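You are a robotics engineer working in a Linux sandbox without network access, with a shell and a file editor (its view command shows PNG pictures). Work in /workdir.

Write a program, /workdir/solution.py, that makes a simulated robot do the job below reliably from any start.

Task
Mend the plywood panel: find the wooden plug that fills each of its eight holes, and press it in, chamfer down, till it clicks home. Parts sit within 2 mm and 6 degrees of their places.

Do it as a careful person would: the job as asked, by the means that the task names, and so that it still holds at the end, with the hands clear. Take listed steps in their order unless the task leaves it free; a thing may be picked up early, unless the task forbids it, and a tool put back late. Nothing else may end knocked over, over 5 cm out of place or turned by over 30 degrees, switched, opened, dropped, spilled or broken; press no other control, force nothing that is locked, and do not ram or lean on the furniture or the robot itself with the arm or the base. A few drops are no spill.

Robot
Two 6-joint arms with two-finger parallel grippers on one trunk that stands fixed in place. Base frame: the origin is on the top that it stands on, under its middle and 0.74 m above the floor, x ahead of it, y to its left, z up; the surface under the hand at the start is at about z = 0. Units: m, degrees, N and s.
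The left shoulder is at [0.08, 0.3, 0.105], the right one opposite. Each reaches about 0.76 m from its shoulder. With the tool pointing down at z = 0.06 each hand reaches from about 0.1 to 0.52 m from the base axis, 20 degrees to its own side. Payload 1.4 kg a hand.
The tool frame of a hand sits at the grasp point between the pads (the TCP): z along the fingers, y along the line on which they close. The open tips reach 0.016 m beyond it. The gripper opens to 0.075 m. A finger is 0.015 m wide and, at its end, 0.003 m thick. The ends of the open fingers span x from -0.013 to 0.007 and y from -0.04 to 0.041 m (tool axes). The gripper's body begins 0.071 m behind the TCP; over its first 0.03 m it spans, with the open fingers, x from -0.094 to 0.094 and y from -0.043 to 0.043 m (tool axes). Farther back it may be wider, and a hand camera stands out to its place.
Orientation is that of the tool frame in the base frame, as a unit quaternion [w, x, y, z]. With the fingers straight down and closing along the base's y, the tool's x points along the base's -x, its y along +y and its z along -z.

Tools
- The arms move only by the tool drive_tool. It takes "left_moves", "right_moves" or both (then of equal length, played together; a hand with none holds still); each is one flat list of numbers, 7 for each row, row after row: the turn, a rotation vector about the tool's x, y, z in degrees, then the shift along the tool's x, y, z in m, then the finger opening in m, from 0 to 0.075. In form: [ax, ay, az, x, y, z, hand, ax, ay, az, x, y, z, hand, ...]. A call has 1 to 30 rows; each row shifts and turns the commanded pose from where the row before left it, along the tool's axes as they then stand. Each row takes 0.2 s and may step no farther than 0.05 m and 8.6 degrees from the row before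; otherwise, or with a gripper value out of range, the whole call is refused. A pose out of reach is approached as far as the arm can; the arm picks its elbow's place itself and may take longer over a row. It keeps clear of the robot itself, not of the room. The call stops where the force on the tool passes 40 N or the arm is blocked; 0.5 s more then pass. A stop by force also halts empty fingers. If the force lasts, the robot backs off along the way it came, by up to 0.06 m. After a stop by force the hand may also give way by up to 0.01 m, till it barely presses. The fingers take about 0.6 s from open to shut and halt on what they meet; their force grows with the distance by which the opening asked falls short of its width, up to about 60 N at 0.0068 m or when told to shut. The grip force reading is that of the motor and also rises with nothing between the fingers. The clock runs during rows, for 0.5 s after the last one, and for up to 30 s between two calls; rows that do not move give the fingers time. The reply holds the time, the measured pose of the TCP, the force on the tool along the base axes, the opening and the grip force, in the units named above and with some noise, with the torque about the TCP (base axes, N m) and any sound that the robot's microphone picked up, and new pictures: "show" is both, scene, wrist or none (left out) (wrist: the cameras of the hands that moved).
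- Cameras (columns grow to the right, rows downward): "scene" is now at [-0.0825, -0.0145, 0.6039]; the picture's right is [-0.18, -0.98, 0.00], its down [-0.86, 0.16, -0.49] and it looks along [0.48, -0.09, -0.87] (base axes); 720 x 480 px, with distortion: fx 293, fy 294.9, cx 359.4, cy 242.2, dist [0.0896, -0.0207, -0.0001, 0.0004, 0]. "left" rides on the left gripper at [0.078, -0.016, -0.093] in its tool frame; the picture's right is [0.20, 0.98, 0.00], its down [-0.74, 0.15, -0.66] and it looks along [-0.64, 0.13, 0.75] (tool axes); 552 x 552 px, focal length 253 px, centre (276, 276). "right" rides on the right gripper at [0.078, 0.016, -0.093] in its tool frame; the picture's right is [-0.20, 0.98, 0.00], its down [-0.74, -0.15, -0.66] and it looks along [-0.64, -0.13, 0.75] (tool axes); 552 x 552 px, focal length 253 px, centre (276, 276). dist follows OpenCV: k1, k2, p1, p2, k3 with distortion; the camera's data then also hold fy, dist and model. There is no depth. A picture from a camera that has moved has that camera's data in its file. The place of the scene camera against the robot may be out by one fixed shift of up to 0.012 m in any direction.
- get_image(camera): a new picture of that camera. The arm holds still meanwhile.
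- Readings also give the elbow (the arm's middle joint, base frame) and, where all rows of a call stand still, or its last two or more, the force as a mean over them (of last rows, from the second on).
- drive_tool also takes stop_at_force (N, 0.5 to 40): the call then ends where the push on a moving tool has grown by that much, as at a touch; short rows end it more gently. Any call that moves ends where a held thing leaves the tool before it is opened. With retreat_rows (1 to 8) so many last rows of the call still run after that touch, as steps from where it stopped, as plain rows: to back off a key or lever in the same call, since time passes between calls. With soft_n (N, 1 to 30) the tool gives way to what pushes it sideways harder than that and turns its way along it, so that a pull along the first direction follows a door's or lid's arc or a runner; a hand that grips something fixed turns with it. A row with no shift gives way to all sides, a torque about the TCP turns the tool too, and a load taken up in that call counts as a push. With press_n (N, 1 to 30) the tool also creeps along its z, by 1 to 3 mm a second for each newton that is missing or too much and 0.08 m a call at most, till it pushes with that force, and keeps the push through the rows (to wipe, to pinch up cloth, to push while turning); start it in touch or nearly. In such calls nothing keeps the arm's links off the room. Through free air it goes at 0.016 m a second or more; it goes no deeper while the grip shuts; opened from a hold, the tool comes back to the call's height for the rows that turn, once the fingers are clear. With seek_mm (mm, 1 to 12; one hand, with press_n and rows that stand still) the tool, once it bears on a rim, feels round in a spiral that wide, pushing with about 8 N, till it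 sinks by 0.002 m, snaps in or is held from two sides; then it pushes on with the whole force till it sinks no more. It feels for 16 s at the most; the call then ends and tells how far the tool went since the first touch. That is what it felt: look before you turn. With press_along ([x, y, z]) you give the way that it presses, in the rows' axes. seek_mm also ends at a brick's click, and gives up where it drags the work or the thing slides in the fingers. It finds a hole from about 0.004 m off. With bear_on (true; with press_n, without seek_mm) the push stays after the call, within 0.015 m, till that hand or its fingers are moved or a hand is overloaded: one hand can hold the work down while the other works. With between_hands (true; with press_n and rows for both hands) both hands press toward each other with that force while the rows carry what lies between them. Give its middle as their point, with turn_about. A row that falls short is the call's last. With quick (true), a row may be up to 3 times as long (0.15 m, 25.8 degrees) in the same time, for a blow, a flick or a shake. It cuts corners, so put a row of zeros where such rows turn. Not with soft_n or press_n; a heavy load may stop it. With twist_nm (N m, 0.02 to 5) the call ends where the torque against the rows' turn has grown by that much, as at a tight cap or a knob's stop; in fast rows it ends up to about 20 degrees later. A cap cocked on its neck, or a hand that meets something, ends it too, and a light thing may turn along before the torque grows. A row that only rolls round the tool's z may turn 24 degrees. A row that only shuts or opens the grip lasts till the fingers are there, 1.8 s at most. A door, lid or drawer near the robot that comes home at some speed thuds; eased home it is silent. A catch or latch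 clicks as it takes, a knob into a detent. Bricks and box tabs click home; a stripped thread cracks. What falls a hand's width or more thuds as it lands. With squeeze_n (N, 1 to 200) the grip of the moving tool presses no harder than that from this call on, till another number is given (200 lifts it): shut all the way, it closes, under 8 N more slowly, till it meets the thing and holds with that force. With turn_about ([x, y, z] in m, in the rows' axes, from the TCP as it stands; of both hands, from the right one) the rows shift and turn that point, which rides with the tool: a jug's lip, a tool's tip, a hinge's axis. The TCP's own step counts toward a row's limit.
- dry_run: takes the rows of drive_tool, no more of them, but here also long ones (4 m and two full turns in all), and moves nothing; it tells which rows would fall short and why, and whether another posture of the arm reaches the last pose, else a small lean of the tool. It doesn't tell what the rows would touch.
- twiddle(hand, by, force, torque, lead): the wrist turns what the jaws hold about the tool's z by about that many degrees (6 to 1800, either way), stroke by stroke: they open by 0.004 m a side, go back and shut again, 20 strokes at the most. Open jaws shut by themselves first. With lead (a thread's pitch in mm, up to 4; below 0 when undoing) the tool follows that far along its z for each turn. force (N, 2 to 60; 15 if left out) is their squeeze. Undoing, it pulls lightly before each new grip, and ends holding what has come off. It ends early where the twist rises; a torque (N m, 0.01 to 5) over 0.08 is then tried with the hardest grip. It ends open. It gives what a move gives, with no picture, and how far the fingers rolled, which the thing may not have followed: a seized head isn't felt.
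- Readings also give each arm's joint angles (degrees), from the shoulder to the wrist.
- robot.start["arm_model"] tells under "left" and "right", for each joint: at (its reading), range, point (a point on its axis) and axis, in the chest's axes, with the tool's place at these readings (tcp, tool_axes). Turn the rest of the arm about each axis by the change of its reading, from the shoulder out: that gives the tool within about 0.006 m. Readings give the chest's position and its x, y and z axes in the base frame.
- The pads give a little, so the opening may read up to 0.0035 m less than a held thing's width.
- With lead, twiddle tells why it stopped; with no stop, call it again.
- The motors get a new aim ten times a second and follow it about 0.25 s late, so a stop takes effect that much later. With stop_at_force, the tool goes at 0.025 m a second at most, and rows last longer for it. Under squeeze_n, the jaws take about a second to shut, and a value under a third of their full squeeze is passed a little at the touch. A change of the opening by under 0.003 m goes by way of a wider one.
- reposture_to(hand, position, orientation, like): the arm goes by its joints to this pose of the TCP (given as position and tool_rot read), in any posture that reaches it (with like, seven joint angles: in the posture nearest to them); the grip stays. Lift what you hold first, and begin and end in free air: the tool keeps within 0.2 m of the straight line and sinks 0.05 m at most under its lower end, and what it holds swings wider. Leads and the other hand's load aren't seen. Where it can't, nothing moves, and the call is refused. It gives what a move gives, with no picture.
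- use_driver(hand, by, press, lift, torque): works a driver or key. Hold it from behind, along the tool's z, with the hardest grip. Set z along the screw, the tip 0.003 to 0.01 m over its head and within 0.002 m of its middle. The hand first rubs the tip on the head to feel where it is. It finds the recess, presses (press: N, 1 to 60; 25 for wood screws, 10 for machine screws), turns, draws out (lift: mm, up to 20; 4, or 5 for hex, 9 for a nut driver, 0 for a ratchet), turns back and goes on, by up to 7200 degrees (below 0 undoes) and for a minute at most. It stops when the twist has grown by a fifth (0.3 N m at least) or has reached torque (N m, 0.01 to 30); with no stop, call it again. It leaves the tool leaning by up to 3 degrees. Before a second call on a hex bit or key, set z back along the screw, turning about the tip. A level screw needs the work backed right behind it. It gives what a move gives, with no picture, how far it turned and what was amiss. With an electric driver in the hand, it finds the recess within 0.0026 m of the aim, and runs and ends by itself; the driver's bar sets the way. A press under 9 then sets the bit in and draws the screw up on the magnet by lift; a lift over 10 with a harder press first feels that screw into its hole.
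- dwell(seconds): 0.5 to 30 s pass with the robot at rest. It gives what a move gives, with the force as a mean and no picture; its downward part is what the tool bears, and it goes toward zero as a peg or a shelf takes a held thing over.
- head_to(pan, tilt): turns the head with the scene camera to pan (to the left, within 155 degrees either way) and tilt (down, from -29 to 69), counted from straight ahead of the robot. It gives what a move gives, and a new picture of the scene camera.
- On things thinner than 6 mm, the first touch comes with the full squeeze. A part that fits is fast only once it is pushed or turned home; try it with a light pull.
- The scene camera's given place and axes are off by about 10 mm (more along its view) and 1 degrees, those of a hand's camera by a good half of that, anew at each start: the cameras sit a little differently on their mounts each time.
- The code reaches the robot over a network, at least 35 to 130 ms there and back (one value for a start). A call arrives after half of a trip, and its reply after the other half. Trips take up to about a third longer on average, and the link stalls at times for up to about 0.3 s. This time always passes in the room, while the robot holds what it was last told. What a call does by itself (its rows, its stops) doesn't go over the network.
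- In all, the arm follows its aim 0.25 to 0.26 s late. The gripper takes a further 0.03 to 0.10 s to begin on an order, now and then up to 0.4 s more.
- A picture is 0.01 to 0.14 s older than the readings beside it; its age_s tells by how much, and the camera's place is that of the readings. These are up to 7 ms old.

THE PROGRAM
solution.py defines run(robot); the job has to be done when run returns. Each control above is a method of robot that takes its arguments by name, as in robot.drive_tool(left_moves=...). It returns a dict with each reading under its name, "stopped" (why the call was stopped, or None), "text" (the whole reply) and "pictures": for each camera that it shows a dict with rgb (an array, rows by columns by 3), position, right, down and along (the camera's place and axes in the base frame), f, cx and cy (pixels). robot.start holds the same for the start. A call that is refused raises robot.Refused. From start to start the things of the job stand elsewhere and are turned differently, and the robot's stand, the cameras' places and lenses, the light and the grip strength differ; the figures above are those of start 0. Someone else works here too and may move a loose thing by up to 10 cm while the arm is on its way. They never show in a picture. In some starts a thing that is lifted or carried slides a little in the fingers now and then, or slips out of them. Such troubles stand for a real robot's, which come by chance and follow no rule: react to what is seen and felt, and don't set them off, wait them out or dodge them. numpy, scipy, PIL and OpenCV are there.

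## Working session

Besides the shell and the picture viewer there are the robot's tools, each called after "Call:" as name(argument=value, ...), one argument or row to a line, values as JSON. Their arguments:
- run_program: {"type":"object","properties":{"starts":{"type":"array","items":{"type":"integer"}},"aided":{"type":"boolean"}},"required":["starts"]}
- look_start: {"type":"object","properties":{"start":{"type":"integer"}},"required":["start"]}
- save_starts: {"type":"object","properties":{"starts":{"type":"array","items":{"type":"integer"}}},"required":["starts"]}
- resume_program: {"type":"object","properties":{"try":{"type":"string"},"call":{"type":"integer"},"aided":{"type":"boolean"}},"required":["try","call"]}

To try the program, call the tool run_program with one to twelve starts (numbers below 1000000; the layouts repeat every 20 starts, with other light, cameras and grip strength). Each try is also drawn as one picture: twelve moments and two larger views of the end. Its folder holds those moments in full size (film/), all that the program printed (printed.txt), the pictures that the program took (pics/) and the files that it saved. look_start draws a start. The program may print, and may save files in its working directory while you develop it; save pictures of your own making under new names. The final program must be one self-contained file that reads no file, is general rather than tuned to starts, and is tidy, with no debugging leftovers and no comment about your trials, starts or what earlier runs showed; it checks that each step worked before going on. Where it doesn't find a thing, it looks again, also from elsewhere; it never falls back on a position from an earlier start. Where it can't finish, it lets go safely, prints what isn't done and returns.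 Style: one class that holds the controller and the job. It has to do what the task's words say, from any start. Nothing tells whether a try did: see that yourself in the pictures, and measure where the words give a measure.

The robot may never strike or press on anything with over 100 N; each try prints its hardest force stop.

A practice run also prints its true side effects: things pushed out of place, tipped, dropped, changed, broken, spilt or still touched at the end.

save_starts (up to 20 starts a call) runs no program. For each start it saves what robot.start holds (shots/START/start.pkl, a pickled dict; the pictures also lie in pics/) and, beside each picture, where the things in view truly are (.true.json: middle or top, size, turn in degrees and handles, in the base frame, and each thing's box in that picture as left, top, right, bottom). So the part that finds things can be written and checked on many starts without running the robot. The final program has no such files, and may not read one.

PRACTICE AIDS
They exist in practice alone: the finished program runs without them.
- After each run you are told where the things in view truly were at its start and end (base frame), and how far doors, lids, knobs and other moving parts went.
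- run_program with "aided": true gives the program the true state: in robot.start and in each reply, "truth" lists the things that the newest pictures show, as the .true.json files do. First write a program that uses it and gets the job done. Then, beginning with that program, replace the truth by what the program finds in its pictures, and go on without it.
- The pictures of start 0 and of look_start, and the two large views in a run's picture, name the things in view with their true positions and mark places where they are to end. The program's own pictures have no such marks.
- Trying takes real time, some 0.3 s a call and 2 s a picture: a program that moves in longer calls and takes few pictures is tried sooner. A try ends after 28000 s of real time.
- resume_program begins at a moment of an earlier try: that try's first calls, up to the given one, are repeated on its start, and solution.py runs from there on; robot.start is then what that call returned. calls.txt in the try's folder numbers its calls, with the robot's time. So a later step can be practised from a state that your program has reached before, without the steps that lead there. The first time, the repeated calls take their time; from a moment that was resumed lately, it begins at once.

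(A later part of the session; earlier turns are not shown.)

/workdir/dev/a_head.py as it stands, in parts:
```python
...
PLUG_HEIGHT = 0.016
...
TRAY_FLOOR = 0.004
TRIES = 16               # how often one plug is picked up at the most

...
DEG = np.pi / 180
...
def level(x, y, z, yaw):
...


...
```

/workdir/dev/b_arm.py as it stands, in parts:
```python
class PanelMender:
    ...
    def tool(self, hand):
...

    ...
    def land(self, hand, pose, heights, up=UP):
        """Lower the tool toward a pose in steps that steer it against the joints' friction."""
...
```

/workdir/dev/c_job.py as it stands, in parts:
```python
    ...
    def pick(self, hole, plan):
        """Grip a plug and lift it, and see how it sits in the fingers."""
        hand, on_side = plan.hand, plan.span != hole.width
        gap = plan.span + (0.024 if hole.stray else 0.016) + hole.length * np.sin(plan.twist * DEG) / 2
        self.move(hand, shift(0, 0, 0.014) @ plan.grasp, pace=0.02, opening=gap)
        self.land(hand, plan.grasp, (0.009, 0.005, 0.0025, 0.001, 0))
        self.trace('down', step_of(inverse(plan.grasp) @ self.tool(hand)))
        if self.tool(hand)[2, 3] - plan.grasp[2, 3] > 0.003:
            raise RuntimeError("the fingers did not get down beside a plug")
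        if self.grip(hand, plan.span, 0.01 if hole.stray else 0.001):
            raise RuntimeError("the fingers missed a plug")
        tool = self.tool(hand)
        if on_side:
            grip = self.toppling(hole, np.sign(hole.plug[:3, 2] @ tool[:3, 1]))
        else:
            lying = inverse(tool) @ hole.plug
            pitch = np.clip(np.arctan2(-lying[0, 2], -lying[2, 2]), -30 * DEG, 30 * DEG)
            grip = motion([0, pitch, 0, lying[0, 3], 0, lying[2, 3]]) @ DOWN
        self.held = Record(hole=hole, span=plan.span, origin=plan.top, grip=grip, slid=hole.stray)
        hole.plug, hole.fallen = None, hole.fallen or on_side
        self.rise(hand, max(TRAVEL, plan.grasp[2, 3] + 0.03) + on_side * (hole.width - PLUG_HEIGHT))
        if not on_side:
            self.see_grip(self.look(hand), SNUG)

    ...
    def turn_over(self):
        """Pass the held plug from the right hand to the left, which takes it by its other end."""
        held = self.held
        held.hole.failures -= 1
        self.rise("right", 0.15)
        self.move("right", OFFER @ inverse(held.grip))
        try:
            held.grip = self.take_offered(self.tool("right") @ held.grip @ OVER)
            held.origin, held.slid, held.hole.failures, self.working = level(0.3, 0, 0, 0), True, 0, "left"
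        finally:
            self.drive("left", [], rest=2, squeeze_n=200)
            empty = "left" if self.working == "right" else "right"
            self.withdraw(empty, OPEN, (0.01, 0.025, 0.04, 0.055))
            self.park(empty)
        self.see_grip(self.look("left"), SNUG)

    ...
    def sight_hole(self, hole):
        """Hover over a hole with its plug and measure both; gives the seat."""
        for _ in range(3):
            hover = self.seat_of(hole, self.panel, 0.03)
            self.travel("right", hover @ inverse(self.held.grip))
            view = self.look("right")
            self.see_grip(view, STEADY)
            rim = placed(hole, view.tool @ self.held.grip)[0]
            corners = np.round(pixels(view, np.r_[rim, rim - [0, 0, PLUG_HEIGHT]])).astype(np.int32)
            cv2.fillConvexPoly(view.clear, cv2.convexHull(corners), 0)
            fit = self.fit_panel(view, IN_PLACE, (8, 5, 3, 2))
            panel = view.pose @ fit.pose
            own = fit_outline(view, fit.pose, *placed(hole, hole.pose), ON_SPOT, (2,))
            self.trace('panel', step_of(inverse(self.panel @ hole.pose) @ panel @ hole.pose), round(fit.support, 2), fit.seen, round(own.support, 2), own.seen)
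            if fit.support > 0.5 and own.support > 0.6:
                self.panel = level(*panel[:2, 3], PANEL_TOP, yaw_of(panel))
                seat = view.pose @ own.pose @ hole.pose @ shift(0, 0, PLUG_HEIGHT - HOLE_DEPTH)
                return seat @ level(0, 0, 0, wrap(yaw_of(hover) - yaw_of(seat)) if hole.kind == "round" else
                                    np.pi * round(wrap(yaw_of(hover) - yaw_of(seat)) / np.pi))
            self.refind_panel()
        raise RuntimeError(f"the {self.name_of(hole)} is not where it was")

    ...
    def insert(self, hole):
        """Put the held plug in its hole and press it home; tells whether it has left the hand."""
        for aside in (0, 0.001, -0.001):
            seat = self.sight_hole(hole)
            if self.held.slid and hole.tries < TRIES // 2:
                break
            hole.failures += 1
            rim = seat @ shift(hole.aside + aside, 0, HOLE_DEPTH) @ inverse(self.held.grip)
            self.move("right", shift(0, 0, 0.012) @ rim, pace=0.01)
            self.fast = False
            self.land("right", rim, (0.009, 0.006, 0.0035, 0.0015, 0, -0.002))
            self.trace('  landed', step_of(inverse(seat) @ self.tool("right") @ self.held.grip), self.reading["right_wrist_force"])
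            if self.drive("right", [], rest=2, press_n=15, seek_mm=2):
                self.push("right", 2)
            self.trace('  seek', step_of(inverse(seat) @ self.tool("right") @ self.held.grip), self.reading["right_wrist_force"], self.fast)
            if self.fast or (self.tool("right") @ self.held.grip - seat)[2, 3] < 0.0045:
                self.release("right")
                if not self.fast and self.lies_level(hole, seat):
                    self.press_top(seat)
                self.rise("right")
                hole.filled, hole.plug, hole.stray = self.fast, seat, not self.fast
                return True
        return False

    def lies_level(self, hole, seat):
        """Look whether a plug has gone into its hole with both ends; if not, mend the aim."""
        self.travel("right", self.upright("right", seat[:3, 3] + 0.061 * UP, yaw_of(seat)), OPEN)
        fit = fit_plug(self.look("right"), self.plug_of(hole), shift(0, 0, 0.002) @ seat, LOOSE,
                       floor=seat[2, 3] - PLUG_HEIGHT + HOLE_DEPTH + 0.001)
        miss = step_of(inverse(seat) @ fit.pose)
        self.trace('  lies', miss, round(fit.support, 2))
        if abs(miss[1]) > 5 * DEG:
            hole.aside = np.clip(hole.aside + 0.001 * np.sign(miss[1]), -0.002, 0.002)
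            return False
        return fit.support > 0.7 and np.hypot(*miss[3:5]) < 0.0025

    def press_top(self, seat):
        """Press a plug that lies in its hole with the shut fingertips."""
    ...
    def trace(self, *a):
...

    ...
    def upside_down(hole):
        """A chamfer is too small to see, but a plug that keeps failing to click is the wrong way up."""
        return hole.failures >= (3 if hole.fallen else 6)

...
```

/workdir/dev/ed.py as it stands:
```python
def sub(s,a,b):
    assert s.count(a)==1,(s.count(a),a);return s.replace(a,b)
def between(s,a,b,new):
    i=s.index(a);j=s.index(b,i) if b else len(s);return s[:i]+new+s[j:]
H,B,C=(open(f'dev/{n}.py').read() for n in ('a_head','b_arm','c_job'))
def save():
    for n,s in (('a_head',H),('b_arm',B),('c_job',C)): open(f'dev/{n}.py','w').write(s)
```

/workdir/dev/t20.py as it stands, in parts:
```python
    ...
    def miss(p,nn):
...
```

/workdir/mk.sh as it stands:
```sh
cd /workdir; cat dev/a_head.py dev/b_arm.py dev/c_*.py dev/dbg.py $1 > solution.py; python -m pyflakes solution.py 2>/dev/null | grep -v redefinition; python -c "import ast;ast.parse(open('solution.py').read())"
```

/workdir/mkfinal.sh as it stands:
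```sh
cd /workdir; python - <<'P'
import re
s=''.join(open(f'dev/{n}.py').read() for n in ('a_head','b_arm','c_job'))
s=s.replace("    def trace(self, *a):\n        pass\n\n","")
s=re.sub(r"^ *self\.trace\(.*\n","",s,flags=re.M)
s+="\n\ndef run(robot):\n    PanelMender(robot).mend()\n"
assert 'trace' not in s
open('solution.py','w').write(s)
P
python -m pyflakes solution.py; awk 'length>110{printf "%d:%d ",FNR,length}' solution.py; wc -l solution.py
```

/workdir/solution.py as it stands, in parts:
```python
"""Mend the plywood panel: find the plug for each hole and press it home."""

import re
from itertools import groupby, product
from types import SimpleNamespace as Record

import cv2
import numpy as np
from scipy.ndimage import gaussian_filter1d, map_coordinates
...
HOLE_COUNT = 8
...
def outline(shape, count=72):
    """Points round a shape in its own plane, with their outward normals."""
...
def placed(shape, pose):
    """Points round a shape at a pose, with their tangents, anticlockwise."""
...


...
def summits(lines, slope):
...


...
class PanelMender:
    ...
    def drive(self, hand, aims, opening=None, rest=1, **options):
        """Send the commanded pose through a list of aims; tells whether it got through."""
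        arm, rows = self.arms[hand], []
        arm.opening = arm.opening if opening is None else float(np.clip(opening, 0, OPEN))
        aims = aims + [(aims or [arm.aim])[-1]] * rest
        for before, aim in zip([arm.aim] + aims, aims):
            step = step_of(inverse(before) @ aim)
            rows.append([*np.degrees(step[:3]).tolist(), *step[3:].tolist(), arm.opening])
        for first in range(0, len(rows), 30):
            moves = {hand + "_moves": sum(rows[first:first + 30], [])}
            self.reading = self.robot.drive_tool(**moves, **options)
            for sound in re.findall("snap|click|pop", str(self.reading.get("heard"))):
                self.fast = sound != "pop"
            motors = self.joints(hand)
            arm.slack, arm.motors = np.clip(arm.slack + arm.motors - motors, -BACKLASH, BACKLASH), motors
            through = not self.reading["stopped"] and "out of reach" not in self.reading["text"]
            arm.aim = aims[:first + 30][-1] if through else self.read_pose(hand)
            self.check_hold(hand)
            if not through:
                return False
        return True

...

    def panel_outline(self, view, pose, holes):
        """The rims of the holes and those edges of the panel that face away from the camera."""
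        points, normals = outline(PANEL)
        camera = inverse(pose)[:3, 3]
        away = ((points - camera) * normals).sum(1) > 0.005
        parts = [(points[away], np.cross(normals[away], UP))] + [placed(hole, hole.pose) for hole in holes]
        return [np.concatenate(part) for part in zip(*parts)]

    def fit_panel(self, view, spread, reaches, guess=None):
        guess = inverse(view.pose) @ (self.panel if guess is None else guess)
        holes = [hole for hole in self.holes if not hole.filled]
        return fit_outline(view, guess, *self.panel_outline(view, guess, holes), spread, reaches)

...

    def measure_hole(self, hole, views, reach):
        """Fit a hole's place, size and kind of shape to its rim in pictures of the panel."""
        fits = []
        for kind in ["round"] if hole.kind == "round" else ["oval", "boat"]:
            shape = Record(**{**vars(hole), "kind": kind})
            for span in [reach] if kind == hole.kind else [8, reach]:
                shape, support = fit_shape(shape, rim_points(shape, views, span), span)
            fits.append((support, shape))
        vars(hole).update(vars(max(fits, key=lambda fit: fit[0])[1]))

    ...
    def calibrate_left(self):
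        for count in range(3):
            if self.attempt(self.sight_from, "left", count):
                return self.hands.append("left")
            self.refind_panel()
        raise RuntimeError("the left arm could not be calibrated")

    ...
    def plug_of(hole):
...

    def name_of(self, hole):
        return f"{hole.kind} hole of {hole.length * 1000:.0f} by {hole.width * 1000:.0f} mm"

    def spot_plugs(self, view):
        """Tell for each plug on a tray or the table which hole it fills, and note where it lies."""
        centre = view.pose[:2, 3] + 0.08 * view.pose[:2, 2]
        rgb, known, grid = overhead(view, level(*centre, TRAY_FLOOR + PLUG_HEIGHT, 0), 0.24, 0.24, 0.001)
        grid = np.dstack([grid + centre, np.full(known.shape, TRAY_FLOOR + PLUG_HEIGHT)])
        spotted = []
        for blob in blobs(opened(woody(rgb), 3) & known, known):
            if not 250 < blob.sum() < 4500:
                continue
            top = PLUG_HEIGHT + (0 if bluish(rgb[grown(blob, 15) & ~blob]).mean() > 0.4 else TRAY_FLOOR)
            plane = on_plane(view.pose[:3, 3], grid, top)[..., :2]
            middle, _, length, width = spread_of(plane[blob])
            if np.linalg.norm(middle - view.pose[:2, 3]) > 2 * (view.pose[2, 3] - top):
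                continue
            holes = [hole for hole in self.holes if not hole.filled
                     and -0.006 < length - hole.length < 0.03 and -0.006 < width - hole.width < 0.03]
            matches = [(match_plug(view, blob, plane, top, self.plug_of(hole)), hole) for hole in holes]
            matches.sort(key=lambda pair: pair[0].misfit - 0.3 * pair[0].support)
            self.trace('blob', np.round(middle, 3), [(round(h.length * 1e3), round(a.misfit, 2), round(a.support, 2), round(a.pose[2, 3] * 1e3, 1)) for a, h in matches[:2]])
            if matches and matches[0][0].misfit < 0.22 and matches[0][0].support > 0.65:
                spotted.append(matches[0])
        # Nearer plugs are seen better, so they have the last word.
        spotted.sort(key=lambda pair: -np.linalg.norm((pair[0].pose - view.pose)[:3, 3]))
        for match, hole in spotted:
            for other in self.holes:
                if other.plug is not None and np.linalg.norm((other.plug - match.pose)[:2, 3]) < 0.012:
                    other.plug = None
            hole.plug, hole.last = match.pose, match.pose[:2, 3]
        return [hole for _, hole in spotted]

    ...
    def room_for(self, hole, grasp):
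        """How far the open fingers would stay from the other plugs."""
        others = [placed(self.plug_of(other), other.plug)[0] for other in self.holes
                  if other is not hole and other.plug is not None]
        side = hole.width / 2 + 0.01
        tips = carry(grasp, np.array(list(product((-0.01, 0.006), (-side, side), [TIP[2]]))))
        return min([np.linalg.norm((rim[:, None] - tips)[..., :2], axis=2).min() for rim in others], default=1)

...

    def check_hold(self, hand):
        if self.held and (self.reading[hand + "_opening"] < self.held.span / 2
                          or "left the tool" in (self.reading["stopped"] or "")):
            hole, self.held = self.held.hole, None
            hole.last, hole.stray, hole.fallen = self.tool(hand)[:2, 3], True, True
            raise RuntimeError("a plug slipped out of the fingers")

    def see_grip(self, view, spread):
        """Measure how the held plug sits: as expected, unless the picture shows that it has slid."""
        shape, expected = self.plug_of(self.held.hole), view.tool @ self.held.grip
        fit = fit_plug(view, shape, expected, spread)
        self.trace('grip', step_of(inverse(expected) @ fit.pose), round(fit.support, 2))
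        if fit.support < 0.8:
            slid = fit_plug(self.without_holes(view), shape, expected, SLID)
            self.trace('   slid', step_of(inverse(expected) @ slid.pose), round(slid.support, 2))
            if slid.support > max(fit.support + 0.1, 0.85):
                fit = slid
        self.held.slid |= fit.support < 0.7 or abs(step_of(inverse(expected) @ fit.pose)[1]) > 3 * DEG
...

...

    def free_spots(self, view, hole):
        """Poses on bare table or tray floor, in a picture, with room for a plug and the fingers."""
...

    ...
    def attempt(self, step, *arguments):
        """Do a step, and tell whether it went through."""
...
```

```bash
cd /workdir; grep -hE "plan|down|s grip" runs/03[01]*/dbg.txt | grep -v TROU | tr -d '[]' | awk '/plan/{p=$4" "$5" "$6} /down/{d=$0;z=$NF;w=(z>2.4||z<-2.4||$(NF-1)>2.4||$(NF-1)<-2.4);next} /grip/&&w{print p,"|",d,"|",$(NF-3),$(NF-2),$(NF-1),$NF;w=0}' | sed -E 's/ +/ /g'; grep -hE "=====|plan|down|shut|grip|slid" runs/031_start118/dbg.txt | grep -A12 "boat hole of 83 by 28 mm 2" | cut -c1-120 | head -9
```

```text
right True 2.0042 | 49 110s down 0.2 0. -0.1 0.1 0.3 2.8 | -1. -0.6 0.6 1.0
right True 0.6055 | 342 569s down 0. 0.2 0.1 0.3 -0.7 4.7 | 0.5 -0.5 1. 0.91
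right True 1.6375 | 523 864s down -0.2 -0. -0.1 -0.1 0.5 2.8 | -0.3 -0.4 1.4 0.98
right True 0.0098 | 87 182s down 0. 0.3 0.4 1.6 0.1 3.3 | -0.4 -0.4 1.1 1.0
right True 2.4825 | 231 432s down -0.3 0. -0.1 0.5 1.1 3.1 | -0.4 -0.4 0.5 0.98
right True 0.3043 | 78 159s down 0. 0.3 0.2 1.4 -0.5 2.9 | -0.7 -0.6 -0.1 0.94
right True 0.3242 | 92 192s down 0.1 0.2 -0.1 1.2 -0.6 2.6 | 0.1 -0.4 2.1 0.95
right False 20.5627 | 128 250s down 0.1 -0.3 0. -1. -0. -2.8 | 0.6 -0.8 0.2 0.94
right False 37.6731 | 392 664s down -0.4 -0.1 0.2 0.6 0.6 2.6 | -0.6 -0.7 1.6 0.98
right False 20.2577 | 181 329s down 0.1 0.3 -0.1 1.9 0.6 2.6 | -0.1 -0.7 0.5 0.98
left False 11.0107 | 254 425s down 0.1 0.3 0.1 0.8 -0.7 2.9 | -0.4 0.4 0.3 1.0
right True 1.5056 | 89 201s down 0.4 0.1 -0. -0.4 -1.7 5.5 | -0.5 -0.3 1.2 0.94
right False 30.0769 | 415 712s down 0.1 0. 0. 0.7 -0. 2.5 | -0.7 -0.4 1.5 0.97
right True 0.5351 | 257 449s down -0.1 -0.2 -0. -0.4 -0.3 -2.7 | 0.4 -0.5 -0.1 0.98
right True 0.0395 | 394 657s down -0. 0.1 0.2 -0.1 -0.6 3.3 | 0.5 -0.2 2.1 0.97
right True 0.0011 | 53 127s down -0.1 -0.2 -0. -0.7 1.3 -2.7 | -1.5 -0.3 1.5 1.0
right False 26.8743 | 140 257s down -0.4 -0.2 0. 0.2 1.8 3. | -2. -0.3 1.6 0.96
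right True 0.0034 | 94 187s down 0.1 0.1 -0.2 -0.3 -0.2 2.6 | 0.5 -0.8 -0.5 0.97
right True 1.783 | 152 269s down 0. 0. -0.2 -0.9 0.5 3.9 | 1. -0.7 -0.1 0.92
right False 29.839 | 307 513s down -0.1 -0.2 -0.3 -0.4 1.4 -2.5 | -0.9 -0.4 1.5 0.96
144 261s ===== boat hole of 83 by 28 mm 2
146 263s plan right True 1.783 [ 0.2599 -0.6565  0.0186] 3.4332
152 269s down [ 0.   0.  -0.2 -0.9  0.5  3.9]
153 271s shut 0.0265 0.0283
155 272s grip [-0.  -0.  -0.2  1.  -0.7 -0.1] 0.92
157 275s grip [ 0.  -0.   0.6 -0.   0.1  0.2] 0.77
157 275s    slid [ 0.  -0.9  0.6 -0.3 -0.1  0.8] 0.91
172 306s ===== boat hole of 83 by 28 mm 3
174 308s plan right True 2.0236 [ 0.3468 -0.3386  0.0341] 93.3039
```

```bash
cd /workdir; cat > /tmp/p8.py <<'E'
exec(open('dev/ed.py').read())
H=sub(H,"TRIES = 16 ","TRIES = 24 ")
C=sub(C,'''        self.trace('down', step_of''','''        for _ in range(3):
            if abs((self.tool(hand) - plan.grasp)[2, 3]) > 0.002:
                self.land(hand, plan.grasp, [0])
        self.trace('down', step_of''')
C=sub(C,"if self.tool(hand)[2, 3] - plan.grasp[2, 3] > 0.003:","if (self.tool(hand) - plan.grasp)[2, 3] > 0.003:")
C=sub(C,"if abs(miss[1]) > 5 * DEG:","if abs(miss[1]) > max(5 * DEG, 0.003 / hole.length):")
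C=sub(C,'''                    self.press_top(seat)
''','''                    self.press_top(seat)
                    hole.failures += 2
''')
C=sub(C,"(3 if hole.fallen else 6)","(4 if hole.fallen else 9)")
C=sub(C,'''            held.origin, held.slid, held.hole.failures, self.working = level(0.3, 0, 0, 0), True, 0, "left"
''','''            held.origin, held.slid, self.working = level(0.3, 0, PLUG_HEIGHT, 0), True, "left"
            held.hole.failures, held.hole.fallen = 0, True
''')
save()
E
python /tmp/p8.py; grep -n "origin" dev/c_job.py
```

```text
231:        self.held = Record(hole=hole, span=plan.span, origin=plan.top, grip=grip, slid=hole.stray)
299:            held.origin, held.slid, self.working = level(0.3, 0, PLUG_HEIGHT, 0), True, "left"
366:        points.sort(key=lambda point: np.linalg.norm(point - self.held.origin[:2, 3]))
373:                    way = np.linalg.norm((spot - self.held.origin)[:2, 3])
526:        for way in (self.bring_nearer, lambda hand: self.put_down(hand, self.held.origin), lower):
```

```bash
cd /workdir; sed -i 's/^python -m pyflakes solution.py; //' mkfinal.sh; sh mkfinal.sh; cat > dev/lint.py <<'E'
import ast,re,collections
src=open('solution.py').read();t=ast.parse(src)
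loads=collections.Counter(n.id for n in ast.walk(t) if isinstance(n,ast.Name) and isinstance(n.ctx,ast.Load))
attrs=collections.Counter(n.attr for n in ast.walk(t) if isinstance(n,ast.Attribute) and isinstance(n.ctx,ast.Load))
for n in ast.walk(t):
    if isinstance(n,ast.FunctionDef):
        if not loads[n.name] and not attrs[n.name]: print('unused def',n.name)
        L={x.id for x in ast.walk(n) if isinstance(x,ast.Name) and isinstance(x.ctx,ast.Load)}
        for x in ast.walk(n):
            if isinstance(x,ast.Name) and isinstance(x.ctx,ast.Store) and x.id not in L and x.id!='_': print('unused var',n.name,x.id)
        for a in n.args.args:
            if a.arg not in L: print('unused arg',n.name,a.arg)
    if isinstance(n,ast.Call) and getattr(n.func,'id','')=='Record':
        for k in n.keywords:
            if k.arg and not attrs[k.arg]: print('unused field',k.arg)
for n in t.body:
    if isinstance(n,ast.Assign):
        for x in ast.walk(n.targets[0]):
            if isinstance(x,ast.Name) and not loads[x.id]: print('unused const',x.id)
    if isinstance(n,(ast.Import,ast.ImportFrom)):
        for a in n.names:
            if not loads[a.asname or a.name]: print('unused import',a.name)
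import builtins
defined={n.id for n in ast.walk(t) if isinstance(n,ast.Name) and isinstance(n.ctx,ast.Store)}|{n.name for n in ast.walk(t) if isinstance(n,(ast.FunctionDef,ast.ClassDef,ast.ExceptHandler))}|{n.arg for n in ast.walk(t) if isinstance(n,ast.arg)}|{a.asname or a.name for n in t.body if isinstance(n,(ast.Import,ast.ImportFrom)) for a in n.names}|set(dir(builtins))
print('undefined',set(loads)-defined)
meths={n.name for c in t.body if isinstance(c,ast.ClassDef) for n in c.body if isinstance(n,ast.FunctionDef)}|{n.attr for n in ast.walk(t) if isinstance(n,ast.Attribute) and isinstance(n.ctx,ast.Store)}
print('no such self.',{n.attr for n in ast.walk(t) if isinstance(n,ast.Attribute) and getattr(n.value,'id','')=='self'}-meths)
E
python dev/lint.py; awk 'length>110' solution.py; tail -62 solution.py
```

```text
238:112 919:111 997:111 1052:111 1076:111 1283:112 1474 solution.py
unused def run
unused def __init__
unused arg panel_outline self
unused arg panel_outline view
unused arg measure_hole self
unused arg name_of self
unused arg free_spots self
undefined set()
no such self. set()
    peaks = summits(lines, slope) & (slope > np.maximum(0.45 * (slope * lines.usable).max(1, keepdims=True), 4))
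            if self.attempt(self.sight_from, "right", count) and (len(self.holes) == HOLE_COUNT or count == 2):
            if other is not hole and other.plug is not None and np.linalg.norm(other.plug[:2, 3] - near) < 0.3:
        table = [(np.array([x, y]), 30 * DEG) for y in np.arange(0.2, -0.85, -0.14) for x in (0.2, 0.33, 0.46)]
        return min([np.linalg.norm((rim[:, None] - tips)[..., :2], axis=2).min() for rim in others], default=1)
        points = [foot + 0.39 * np.array([np.cos(turn), np.sin(turn)]) for turn in np.arange(-72, 73, 12) * DEG]
        plan = self.approach(hole)
        self.pick(hole, plan)
        if plan.direct and not hole.stray and not self.upside_down(hole) and self.insert(hole):
            return
        if self.upside_down(hole) and self.can_turn_over():
            self.turn_over()
        self.bring_nearer(self.working)

    @staticmethod
    def upside_down(hole):
        """A chamfer is too small to see, but a plug that keeps failing to click is the wrong way up."""
        return hole.failures >= (4 if hole.fallen else 9)

    def let_go(self):
        """Set down what the hand holds: on a free spot, where it lay, or else where the hand is."""
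        def lower(hand):
            self.push(hand, 4, 0.15)
            self.release(hand)

        for way in (self.bring_nearer, lambda hand: self.put_down(hand, self.held.origin), lower):
            if self.held:
                self.attempt(way, self.working)
        self.attempt(self.rise, self.working)

    def attempt(self, step, *arguments):
        """Do a step, and tell whether it went through."""
        try:
            step(*arguments)
            return True
        except (RuntimeError, ValueError, np.linalg.LinAlgError, self.robot.Refused) as trouble:
            print("Trouble:", trouble)
            return False

    def fill_holes(self):
        """Serve the holes whose plugs lie nearest first, which clears room for the far ones."""
        def rank(hole):
            far = 1 if hole.last is None else np.linalg.norm(hole.last - self.arms["right"].points[0, :2])
            return hole.tries // (TRIES // 2), not hole.stray, far

        while todo := [hole for hole in self.holes if not hole.filled and hole.tries < TRIES]:
            hole = min(todo, key=rank)
            hole.tries += 1
            if not self.attempt(self.serve, hole):
                self.let_go()

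    def mend(self):
        if self.attempt(self.survey):
            hints = self.hints()
            self.attempt(self.calibrate_left)
            self.attempt(self.take_stock, hints)
            self.fill_holes()
        for hand in HANDS:
            self.attempt(self.park, hand)
        for hole in self.holes:
            if not hole.filled:
                print(f"Not done: the {self.name_of(hole)} has no plug home.")
        if len(self.holes) < HOLE_COUNT:
            print(f"Not done: only {len(self.holes)} of the {HOLE_COUNT} holes were found.")


def run(robot):
    PanelMender(robot).mend()
```

```bash
cd /workdir; cat > /tmp/p9.py <<'E'
exec(open('dev/ed.py').read())
B=sub(B,"self.check_hold(hand)","self.check_hold()")
C=between(C,"    def check_hold(self, hand):","    def see_grip",'''    def check_hold(self):
        if self.held and (self.reading[self.working + "_opening"] < self.held.span / 2
                          or "left the tool" in (self.reading["stopped"] or "")):
            hole, self.held = self.held.hole, None
            hole.last, hole.stray, hole.fallen = self.tool(self.working)[:2, 3], True, True
            raise RuntimeError("a plug slipped out of the fingers")

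''')
C=sub(C,"except (RuntimeError, ValueError, np.linalg.LinAlgError, self.robot.Refused) as trouble:","except (RuntimeError, ValueError, LookupError, cv2.error, self.robot.Refused) as trouble:")
H=sub(H,"    peaks = summits(lines, slope) & (slope > np.maximum(0.45 * (slope * lines.usable).max(1, keepdims=True), 4))",
"    steepest = (slope * lines.usable).max(1, keepdims=True)\n    peaks = summits(lines, slope) & (slope > np.maximum(0.45 * steepest, 4))")
B=sub(B,'''            if self.attempt(self.sight_from, "right", count) and (len(self.holes) == HOLE_COUNT or count == 2):
                return self.hands.append("right")
''','''            sighted = self.attempt(self.sight_from, "right", count)
            if sighted and (len(self.holes) == HOLE_COUNT or count == 2):
                self.hands.append("right")
                return
''')
B=sub(B,'''                return self.hands.append("left")
''','''                self.hands.append("left")
                return
''')
C=sub(C,'''        for other in self.holes:
            if other is not hole and other.plug is not None and np.linalg.norm(other.plug[:2, 3] - near) < 0.3:
''','''        for other in self.others(hole):
            if np.linalg.norm(other.plug[:2, 3] - near) < 0.3:
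''')
C=sub(C,'''    def name_of(self, hole):
        return f"{hole.kind} hole of {hole.length * 1000:.0f} by {hole.width * 1000:.0f} mm"
''','''    @staticmethod
    def name_of(hole):
        return f"{hole.kind} hole of {hole.length * 1000:.0f} by {hole.width * 1000:.0f} mm"

    def others(self, hole):
        """The other holes for which it is known where their plugs lie."""
        return [other for other in self.holes if other is not hole and other.plug is not None]
''')
C=sub(C,'''        others = [placed(self.plug_of(other), other.plug)[0] for other in self.holes
                  if other is not hole and other.plug is not None]
''','''        rims = [placed(self.plug_of(other), other.plug)[0] for other in self.others(hole)]
''')
C=sub(C,"for rim in others], default=1)","for rim in rims], default=1)")
C=sub(C,'''        table = [(np.array([x, y]), 30 * DEG) for y in np.arange(0.2, -0.85, -0.14) for x in (0.2, 0.33, 0.46)]
''','''        table = [(np.array([x, y]), 30 * DEG)
                 for y in np.arange(0.2, -0.85, -0.14) for x in (0.2, 0.33, 0.46)]
''')
C=sub(C,'''        points = [foot + 0.39 * np.array([np.cos(turn), np.sin(turn)]) for turn in np.arange(-72, 73, 12) * DEG]
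        points.sort(key=lambda point: np.linalg.norm(point - self.held.origin[:2, 3]))
''','''        turns = np.arange(-72, 73, 12) * DEG
        points = sorted(foot + 0.39 * np.c_[np.cos(turns), np.sin(turns)],
                        key=lambda point: np.linalg.norm(point - self.held.origin[:2, 3]))
''')
B=sub(B,"    def panel_outline(self, view, pose, holes):","    @staticmethod\n    def panel_outline(pose, holes):")
B=sub(B,"self.panel_outline(view, guess, holes)","self.panel_outline(guess, holes)")
B=sub(B,"    def measure_hole(self, hole, views, reach):","    @staticmethod\n    def measure_hole(hole, views, reach):")
C=sub(C,"    def free_spots(self, view, hole):","    @staticmethod\n    def free_spots(view, hole):")
H=between(H,'"""Mend the plywood panel','import re','''"""Mend the plywood panel: find the plug for each hole and press it home.

The hand cameras map the panel's holes, and the same pictures calibrate both arms. Each plug is
told by its outline. One that lies too far is first set down nearer; then the right hand puts it in
its hole and presses till the click is heard. A plug that has been moved or dropped is looked for.
"""

''')
save()
E
python /tmp/p9.py; sh mkfinal.sh; python dev/lint.py; grep -n "#" solution.py | grep -v "^[0-9]*:# ----\|# ------" | wc -l; grep -niE "trial|start [0-9]|run [0-9]|debug|earlier" solution.py; cp solution.py dev/final_v1.py
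```

```text
1492 solution.py
unused def run
unused def __init__
undefined set()
no such self. set()
34
```

Call:
run_program(
  starts=[200,201,202,203,204,205,206,207,208,209],
)

```text
start 200: the program ran to its end; ended at 848 s after 510 calls; force stops 0; side effects: none; picture: runs/032_start200/film.png
truly, at the start (base frame, m): plywood panel middle [0.353, -0.269, 0.012], turned -91.0 degrees; small boat plug middle [0.374, 0.083, 0.012], turned -125.0 degrees; tiny round plug middle [0.404, 0.167, 0.012], turned -111.0 degrees; large oval plug middle [0.327, 0.176, 0.012], turned -103.0 degrees; small oval plug middle [0.367, -0.696, 0.012], turned -126.0 degrees; large round plug middle [0.469, 0.134, 0.012], turned -111.0 degrees; large boat plug middle [0.291, -0.652, 0.012], turned -79.0 degrees; small round plug middle [0.298, 0.085, 0.012], turned -111.0 degrees; plug tray middle [0.383, 0.111, 0.006], turned -111.0 degrees; sound board middle [0.666, 0.054, 0.036], turned -90.0 degrees; plug tray middle [0.363, -0.654, 0.006], turned -91.0 degrees; sound board middle [0.67, 0.051, 0.012], turned -89.0 degrees
truly, at the end (base frame, m): plywood panel middle [0.353, -0.269, 0.012], turned -91.0 degrees; medium round plug middle [0.305, -0.11, 0.025], turned -19.0 degrees; small boat plug middle [0.283, -0.216, 0.025], turned -92.0 degrees; tiny round plug middle [0.314, -0.309, 0.025], turned -157.0 degrees; large oval plug middle [0.286, -0.426, 0.025], turned 88.0 degrees; small oval plug middle [0.423, -0.121, 0.025], turned -92.0 degrees; large round plug middle [0.394, -0.203, 0.025], turned -72.0 degrees; large boat plug middle [0.414, -0.327, 0.026], turned -92.0 degrees; small round plug middle [0.383, -0.419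, 0.025], turned -121.0 degrees; plug tray middle [0.363, -0.654, 0.006], turned -91.0 degrees; plug tray middle [0.383, 0.111, 0.006], turned -111.0 degrees

start 201: the program ran to its end; ended at 708 s after 423 calls; force stops 0; side effects: none; picture: runs/032_start201/film.png
truly, at the start (base frame, m): plywood panel middle [0.364, -0.284, 0.012], turned -95.0 degrees; medium round plug middle [0.345, -0.627, 0.012], turned -96.0 degrees; small boat plug middle [0.213, 0.048, 0.012], turned -108.0 degrees; tiny round plug middle [0.218, 0.138, 0.012], turned -94.0 degrees; large oval plug middle [0.141, 0.123, 0.012], turned -86.0 degrees; small oval plug middle [0.339, -0.724, 0.012], turned -131.0 degrees; large round plug middle [0.289, 0.125, 0.012], turned -94.0 degrees; large boat plug middle [0.267, -0.674, 0.012], turned -84.0 degrees; small round plug middle [0.14, 0.028, 0.012], turned -94.0 degrees; plug tray middle [0.214, 0.078, 0.006], turned -94.0 degrees; sound board middle [0.666, 0.054, 0.036], turned -90.0 degrees; sound board middle [0.67, 0.051, 0.012], turned -89.0 degrees; plug tray middle [0.339, -0.682, 0.006], turned -96.0 degrees
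truly, at the end (base frame, m): plywood panel middle [0.364, -0.284, 0.012], turned -95.0 degrees; medium round plug middle [0.325, -0.123, 0.025], turned 35.0 degrees; small boat plug middle [0.297, -0.227, 0.025], turned -95.0 degrees; tiny round plug middle [0.322, -0.322, 0.025], turned 92.0 degrees; large oval plug middle [0.287, -0.436, 0.025], turned 85.0 degrees; small oval plug middle [0.442, -0.141, 0.025], turned -95.0 degrees; large round plug middle [0.408, -0.221, 0.025], turned -96.0 degrees; large boat plug middle [0.421, -0.345, 0.026], turned -95.0 degrees; small round plug middle [0.384, -0.436, 0.025], turned -173.0 degrees; plug tray middle [0.339, -0.682, 0.006], turned -96.0 degrees; plug tray middle [0.214, 0.078, 0.006], turned -94.0 degrees
Trouble: a plug slipped out of the fingers

start 202: the program ran to its end; ended at 713 s after 418 calls; force stops 0; side effects: none; picture: runs/032_start202/film.png
truly, at the start (base frame, m): plywood panel middle [0.33, -0.271, 0.012], turned -95.0 degrees; medium round plug middle [0.31, -0.62, 0.012], turned -107.0 degrees; small boat plug middle [0.311, 0.076, 0.012], turned -101.0 degrees; tiny round plug middle [0.304, 0.166, 0.012], turned -87.0 degrees; large oval plug middle [0.23, 0.143, 0.012], turned -79.0 degrees; small oval plug middle [0.286, -0.714, 0.012], turned -142.0 degrees; large round plug middle [0.377, 0.161, 0.012], turned -87.0 degrees; large boat plug middle [0.225, -0.651, 0.012], turned -95.0 degrees; small round plug middle [0.24, 0.048, 0.012], turned -87.0 degrees; plug tray middle [0.307, 0.106, 0.006], turned -87.0 degrees; sound board middle [0.666, 0.054, 0.036], turned -90.0 degrees; sound board middle [0.67, 0.051, 0.012], turned -89.0 degrees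; plug tray middle [0.294, -0.673, 0.006], turned -107.0 degrees
truly, at the end (base frame, m): plywood panel middle [0.33, -0.271, 0.012], turned -95.0 degrees; medium round plug middle [0.29, -0.109, 0.025], turned -30.0 degrees; small boat plug middle [0.263, -0.214, 0.025], turned 85.0 degrees; tiny round plug middle [0.289, -0.309, 0.025], turned -125.0 degrees; large oval plug middle [0.253, -0.423, 0.025], turned 85.0 degrees; small oval plug middle [0.408, -0.127, 0.025], turned -95.0 degrees; large round plug middle [0.374, -0.207, 0.025], turned -101.0 degrees; large boat plug middle [0.387, -0.332, 0.025], turned -95.0 degrees; small round plug middle [0.351, -0.422, 0.025], turned 176.0 degrees; plug tray middle [0.294, -0.673, 0.006], turned -107.0 degrees; plug tray middle [0.307, 0.106, 0.006], turned -87.0 degrees

start 203: the program ran to its end; ended at 793 s after 486 calls; force stops 0; side effects: none; picture: runs/032_start203/film.png
truly, at the start (base frame, m): plywood panel middle [0.294, -0.266, 0.012], turned -90.0 degrees; medium round plug middle [0.436, -0.604, 0.012], turned -96.0 degrees; small boat plug middle [0.349, 0.083, 0.012], turned -110.0 degrees; tiny round plug middle [0.356, 0.173, 0.012], turned -96.0 degrees; large oval plug middle [0.279, 0.161, 0.012], turned -88.0 degrees; small oval plug middle [0.431, -0.701, 0.012], turned -131.0 degrees; large round plug middle [0.427, 0.158, 0.012], turned -96.0 degrees; large boat plug middle [0.359, -0.651, 0.012], turned -84.0 degrees; small round plug middle [0.275, 0.066, 0.012], turned -96.0 degrees; plug tray middle [0.35, 0.113, 0.006], turned -96.0 degrees; sound board middle [0.666, 0.054, 0.036], turned -90.0 degrees; sound board middle [0.67, 0.051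, 0.012], turned -89.0 degrees; plug tray middle [0.43, -0.659, 0.006], turned -96.0 degrees
truly, at the end (base frame, m): plywood panel middle [0.294, -0.266, 0.012], turned -90.0 degrees; medium round plug middle [0.241, -0.108, 0.025], turned -95.0 degrees; small boat plug middle [0.223, -0.214, 0.025], turned 90.0 degrees; tiny round plug middle [0.256, -0.307, 0.025], turned -161.0 degrees; large oval plug middle [0.231, -0.424, 0.026], turned -90.0 degrees; small oval plug middle [0.359, -0.115, 0.026], turned -90.0 degrees; large round plug middle [0.333, -0.198, 0.025], turned -96.0 degrees; large boat plug middle [0.357, -0.321, 0.025], turned -90.0 degrees; small round plug middle [0.328, -0.414, 0.025], turned 129.0 degrees; plug tray middle [0.43, -0.659, 0.006], turned -96.0 degrees; plug tray middle [0.35, 0.113, 0.006], turned -96.0 degrees
Trouble: the fingers missed a plug

start 204: the program ran to its end; ended at 705 s after 427 calls; force stops 0; side effects: none; picture: runs/032_start204/film.png
truly, at the start (base frame, m): plywood panel middle [0.354, -0.268, 0.012], turned -92.0 degrees; medium round plug middle [0.4, -0.583, 0.012], turned -96.0 degrees; small boat plug middle [0.243, 0.075, 0.012], turned -104.0 degrees; tiny round plug middle [0.241, 0.165, 0.012], turned -90.0 degrees; large oval plug middle [0.166, 0.145, 0.012], turned -82.0 degrees; small oval plug middle [0.394, -0.68, 0.012], turned -131.0 degrees; large round plug middle [0.313, 0.157, 0.012], turned -90.0 degrees; large boat plug middle [0.322, -0.63, 0.012], turned -84.0 degrees; small round plug middle [0.171, 0.05, 0.012], turned -90.0 degrees; plug tray middle [0.241, 0.105, 0.006], turned -90.0 degrees; plug tray middle [0.394, -0.638, 0.006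], turned -96.0 degrees; sound board middle [0.666, 0.054, 0.036], turned -90.0 degrees; sound board middle [0.67, 0.051, 0.012], turned -89.0 degrees
truly, at the end (base frame, m): plywood panel middle [0.355, -0.268, 0.012], turned -92.0 degrees; medium round plug middle [0.307, -0.108, 0.025], turned 33.0 degrees; small boat plug middle [0.285, -0.214, 0.025], turned -92.0 degrees; tiny round plug middle [0.315, -0.308, 0.025], turned -124.0 degrees; large oval plug middle [0.286, -0.424, 0.025], turned -92.0 degrees; small oval plug middle [0.424, -0.12, 0.025], turned 89.0 degrees; large round plug middle [0.395, -0.202, 0.025], turned -95.0 degrees; large boat plug middle [0.415, -0.326, 0.025], turned -92.0 degrees; small round plug middle [0.384, -0.418, 0.025], turned 166.0 degrees; plug tray middle [0.394, -0.638, 0.006], turned -96.0 degrees; plug tray middle [0.241, 0.105, 0.006], turned -90.0 degrees; sealed glue tub middle [0.66, 0.7, 0.062], turned -105.0 degrees

start 205: the program ran to its end; ended at 708 s after 432 calls; force stops 0; side effects: none; picture: runs/032_start205/film.png
truly, at the start (base frame, m): plywood panel middle [0.285, -0.272, 0.012], turned -93.0 degrees; small boat plug middle [0.395, 0.05, 0.012], turned -103.0 degrees; tiny round plug middle [0.391, 0.14, 0.012], turned -89.0 degrees; large oval plug middle [0.317, 0.118, 0.012], turned -81.0 degrees; small oval plug middle [0.36, -0.686, 0.012], turned -137.0 degrees; large round plug middle [0.463, 0.133, 0.012], turned -89.0 degrees; large boat plug middle [0.294, -0.629, 0.012], turned -90.0 degrees; small round plug middle [0.324, 0.023, 0.012], turned -89.0 degrees; plug tray middle [0.392, 0.08, 0.006], turned -89.0 degrees; plug tray middle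 [0.364, -0.644, 0.006], turned -102.0 degrees; sound board middle [0.666, 0.054, 0.036], turned -90.0 degrees; sound board middle [0.67, 0.051, 0.012], turned -89.0 degrees
truly, at the end (base frame, m): plywood panel middle [0.285, -0.272, 0.012], turned -93.0 degrees; medium round plug middle [0.242, -0.111, 0.025], turned 36.0 degrees; small boat plug middle [0.217, -0.216, 0.025], turned 86.0 degrees; tiny round plug middle [0.245, -0.311, 0.025], turned -116.0 degrees; large oval plug middle [0.212, -0.426, 0.025], turned -93.0 degrees; small oval plug middle [0.359, -0.126, 0.025], turned -93.0 degrees; large round plug middle [0.328, -0.207, 0.025], turned -29.0 degrees; large boat plug middle [0.344, -0.331, 0.025], turned -93.0 degrees; small round plug middle [0.31, -0.422, 0.025], turned -172.0 degrees; plug tray middle [0.364, -0.644, 0.006], turned -102.0 degrees; plug tray middle [0.392, 0.08, 0.006], turned -89.0 degrees

start 206: the program ran to its end; ended at 761 s after 472 calls; force stops 0; side effects: none; picture: runs/032_start206/film.png
truly, at the start (base frame, m): plywood panel middle [0.344, -0.272, 0.012], turned -85.0 degrees; medium round plug middle [0.358, -0.619, 0.012], turned -92.0 degrees; small boat plug middle [0.224, 0.076, 0.012], turned -102.0 degrees; tiny round plug middle [0.218, 0.166, 0.012], turned -88.0 degrees; large oval plug middle [0.144, 0.144, 0.012], turned -80.0 degrees; small oval plug middle [0.359, -0.716, 0.012], turned -127.0 degrees; large round plug middle [0.291, 0.161, 0.012], turned -88.0 degrees; large boat plug middle [0.283, -0.671, 0.012], turned -80.0 degrees; small round plug middle [0.153, 0.049, 0.012], turned -88.0 degrees; plug tray middle [0.221, 0.106, 0.006], turned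 -88.0 degrees; sound board middle [0.666, 0.054, 0.036], turned -90.0 degrees; sound board middle [0.67, 0.051, 0.012], turned -89.0 degrees; plug tray middle [0.355, -0.674, 0.006], turned -92.0 degrees
truly, at the end (base frame, m): plywood panel middle [0.344, -0.272, 0.012], turned -85.0 degrees; medium round plug middle [0.278, -0.119, 0.025], turned 49.0 degrees; small boat plug middle [0.269, -0.226, 0.025], turned -85.0 degrees; tiny round plug middle [0.31, -0.316, 0.025], turned -116.0 degrees; large oval plug middle [0.294, -0.435, 0.025], turned 95.0 degrees; small oval plug middle [0.397, -0.117, 0.025], turned -85.0 degrees; large round plug middle [0.377, -0.202, 0.025], turned -117.0 degrees; large boat plug middle [0.411, -0.322, 0.025], turned -85.0 degrees; small round plug middle [0.39, -0.417, 0.025], turned 172.0 degrees; plug tray middle [0.355, -0.674, 0.006], turned -92.0 degrees; plug tray middle [0.221, 0.106, 0.006], turned -88.0 degrees

start 207: the program ran to its end; ended at 685 s after 425 calls; force stops 0; side effects: none; picture: runs/032_start207/film.png
truly, at the start (base frame, m): plywood panel middle [0.364, -0.282, 0.012], turned -92.0 degrees; medium round plug middle [0.355, -0.623, 0.012], turned -113.0 degrees; small boat plug middle [0.262, 0.09, 0.012], turned -105.0 degrees; tiny round plug middle [0.262, 0.18, 0.012], turned -91.0 degrees; large oval plug middle [0.186, 0.161, 0.012], turned -83.0 degrees; small oval plug middle [0.323, -0.715, 0.012], turned -148.0 degrees; large round plug middle [0.334, 0.171, 0.012], turned -91.0 degrees; large boat plug middle [0.268, -0.646, 0.012], turned -101.0 degrees; small round plug middle [0.19, 0.066, 0.012], turned -91.0 degrees; plug tray middle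 [0.261, 0.12, 0.006], turned -91.0 degrees; sound board middle [0.666, 0.054, 0.036], turned -90.0 degrees; sound board middle [0.67, 0.051, 0.012], turned -89.0 degrees; plug tray middle [0.334, -0.674, 0.006], turned -113.0 degrees
truly, at the end (base frame, m): plywood panel middle [0.364, -0.282, 0.012], turned -92.0 degrees; medium round plug middle [0.319, -0.122, 0.025], turned 3.0 degrees; small boat plug middle [0.295, -0.227, 0.025], turned 87.0 degrees; tiny round plug middle [0.325, -0.322, 0.025], turned -131.0 degrees; large oval plug middle [0.294, -0.438, 0.025], turned -92.0 degrees; small oval plug middle [0.437, -0.135, 0.026], turned 87.0 degrees; large round plug middle [0.406, -0.217, 0.025], turned -102.0 degrees; large boat plug middle [0.424, -0.341, 0.026], turned -93.0 degrees; small round plug middle [0.391, -0.432, 0.025], turned 165.0 degrees; plug tray middle [0.334, -0.674, 0.006], turned -113.0 degrees; plug tray middle [0.261, 0.12, 0.006], turned -91.0 degrees

start 208: the program ran to its end; ended at 782 s after 464 calls; force stops 0; side effects: none; picture: runs/032_start208/film.png
truly, at the start (base frame, m): plywood panel middle [0.284, -0.286, 0.012], turned -88.0 degrees; medium round plug middle [0.386, -0.608, 0.012], turned -77.0 degrees; small boat plug middle [0.285, 0.086, 0.012], turned -120.0 degrees; tiny round plug middle [0.308, 0.173, 0.012], turned -106.0 degrees; large oval plug middle [0.23, 0.175, 0.012], turned -98.0 degrees; small oval plug middle [0.413, -0.702, 0.012], turned -112.0 degrees; large round plug middle [0.375, 0.145, 0.012], turned -106.0 degrees; large boat plug middle [0.328, -0.678, 0.012], turned -65.0 degrees; small round plug middle [0.209, 0.082, 0.012], turned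 -106.0 degrees; plug tray middle [0.291, 0.115, 0.006], turned -106.0 degrees; sound board middle [0.666, 0.054, 0.036], turned -90.0 degrees; sound board middle [0.67, 0.051, 0.012], turned -89.0 degrees; plug tray middle [0.399, -0.662, 0.006], turned -77.0 degrees
truly, at the end (base frame, m): plywood panel middle [0.284, -0.286, 0.012], turned -88.0 degrees; medium round plug middle [0.227, -0.13, 0.025], turned 59.0 degrees; small boat plug middle [0.212, -0.237, 0.025], turned 92.0 degrees; tiny round plug middle [0.248, -0.329, 0.025], turned -139.0 degrees; large oval plug middle [0.226, -0.446, 0.026], turned 92.0 degrees; small oval plug middle [0.346, -0.134, 0.025], turned -88.0 degrees; large round plug middle [0.321, -0.218, 0.025], turned -99.0 degrees; large boat plug middle [0.349, -0.34, 0.025], turned -88.0 degrees; small round plug middle [0.322, -0.434, 0.025], turned 156.0 degrees; plug tray middle [0.398, -0.662, 0.006], turned -77.0 degrees; plug tray middle [0.291, 0.115, 0.006], turned -106.0 degrees; sealed glue tub middle [0.66, 0.7, 0.062], turned -105.0 degrees

start 209: the program ran to its end; ended at 778 s after 465 calls; force stops 0; side effects: none; picture: runs/032_start209/film.png
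truly, at the start (base frame, m): plywood panel middle [0.277, -0.294, 0.012], turned -92.0 degrees; medium round plug middle [0.393, -0.623, 0.012], turned -92.0 degrees; small boat plug middle [0.374, 0.082, 0.012], turned -116.0 degrees; tiny round plug middle [0.39, 0.17, 0.012], turned -102.0 degrees; large oval plug middle [0.312, 0.166, 0.012], turned -94.0 degrees; small oval plug middle [0.393, -0.721, 0.012], turned -127.0 degrees; large round plug middle [0.459, 0.148, 0.012], turned -102.0 degrees; large boat plug middle [0.318, -0.675, 0.012], turned -80.0 degrees; small round plug middle [0.298, 0.072, 0.012], turned -102.0 degrees; plug tray middle [0.378, 0.112, 0.006], turned -102.0 degrees; sound board middle [0.666, 0.054, 0.036], turned -90.0 degrees; sound board middle [0.67, 0.051, 0.012], turned -89.0 degrees; plug tray middle [0.39, -0.678, 0.006], turned -92.0 degrees
truly, at the end (base frame, m): plywood panel middle [0.277, -0.294, 0.012], turned -92.0 degrees; medium round plug middle [0.23, -0.134, 0.025], turned 91.0 degrees; small boat plug middle [0.208, -0.24, 0.025], turned 88.0 degrees; tiny round plug middle [0.237, -0.334, 0.025], turned -109.0 degrees; large oval plug middle [0.207, -0.45, 0.025], turned 88.0 degrees; small oval plug middle [0.348, -0.146, 0.025], turned -92.0 degrees; large round plug middle [0.318, -0.228, 0.026], turned -104.0 degrees; large boat plug middle [0.337, -0.352, 0.025], turned -92.0 degrees; small round plug middle [0.305, -0.444, 0.025], turned -153.0 degrees; plug tray middle [0.39, -0.678, 0.006], turned -92.0 degrees; plug tray middle [0.378, 0.112, 0.006], turned -102.0 degrees
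```

```bash
cd /workdir; ls runs/032_start201; sed -n '57,60p' runs/032_start201/calls.txt | cut -c1-200; for d in runs/032*; do printf "%s " $(grep -c snap $d/calls.txt); done; sh mk.sh
```

```text
calls.txt
film
film.png
pics
printed.txt
solution.py
57 142.4 s drive_tool
58 144.0 s drive_tool
59 144.0 s get_image
60 148.4 s drive_tool
0 0 0 0 0 0 0 0 0 0 
```

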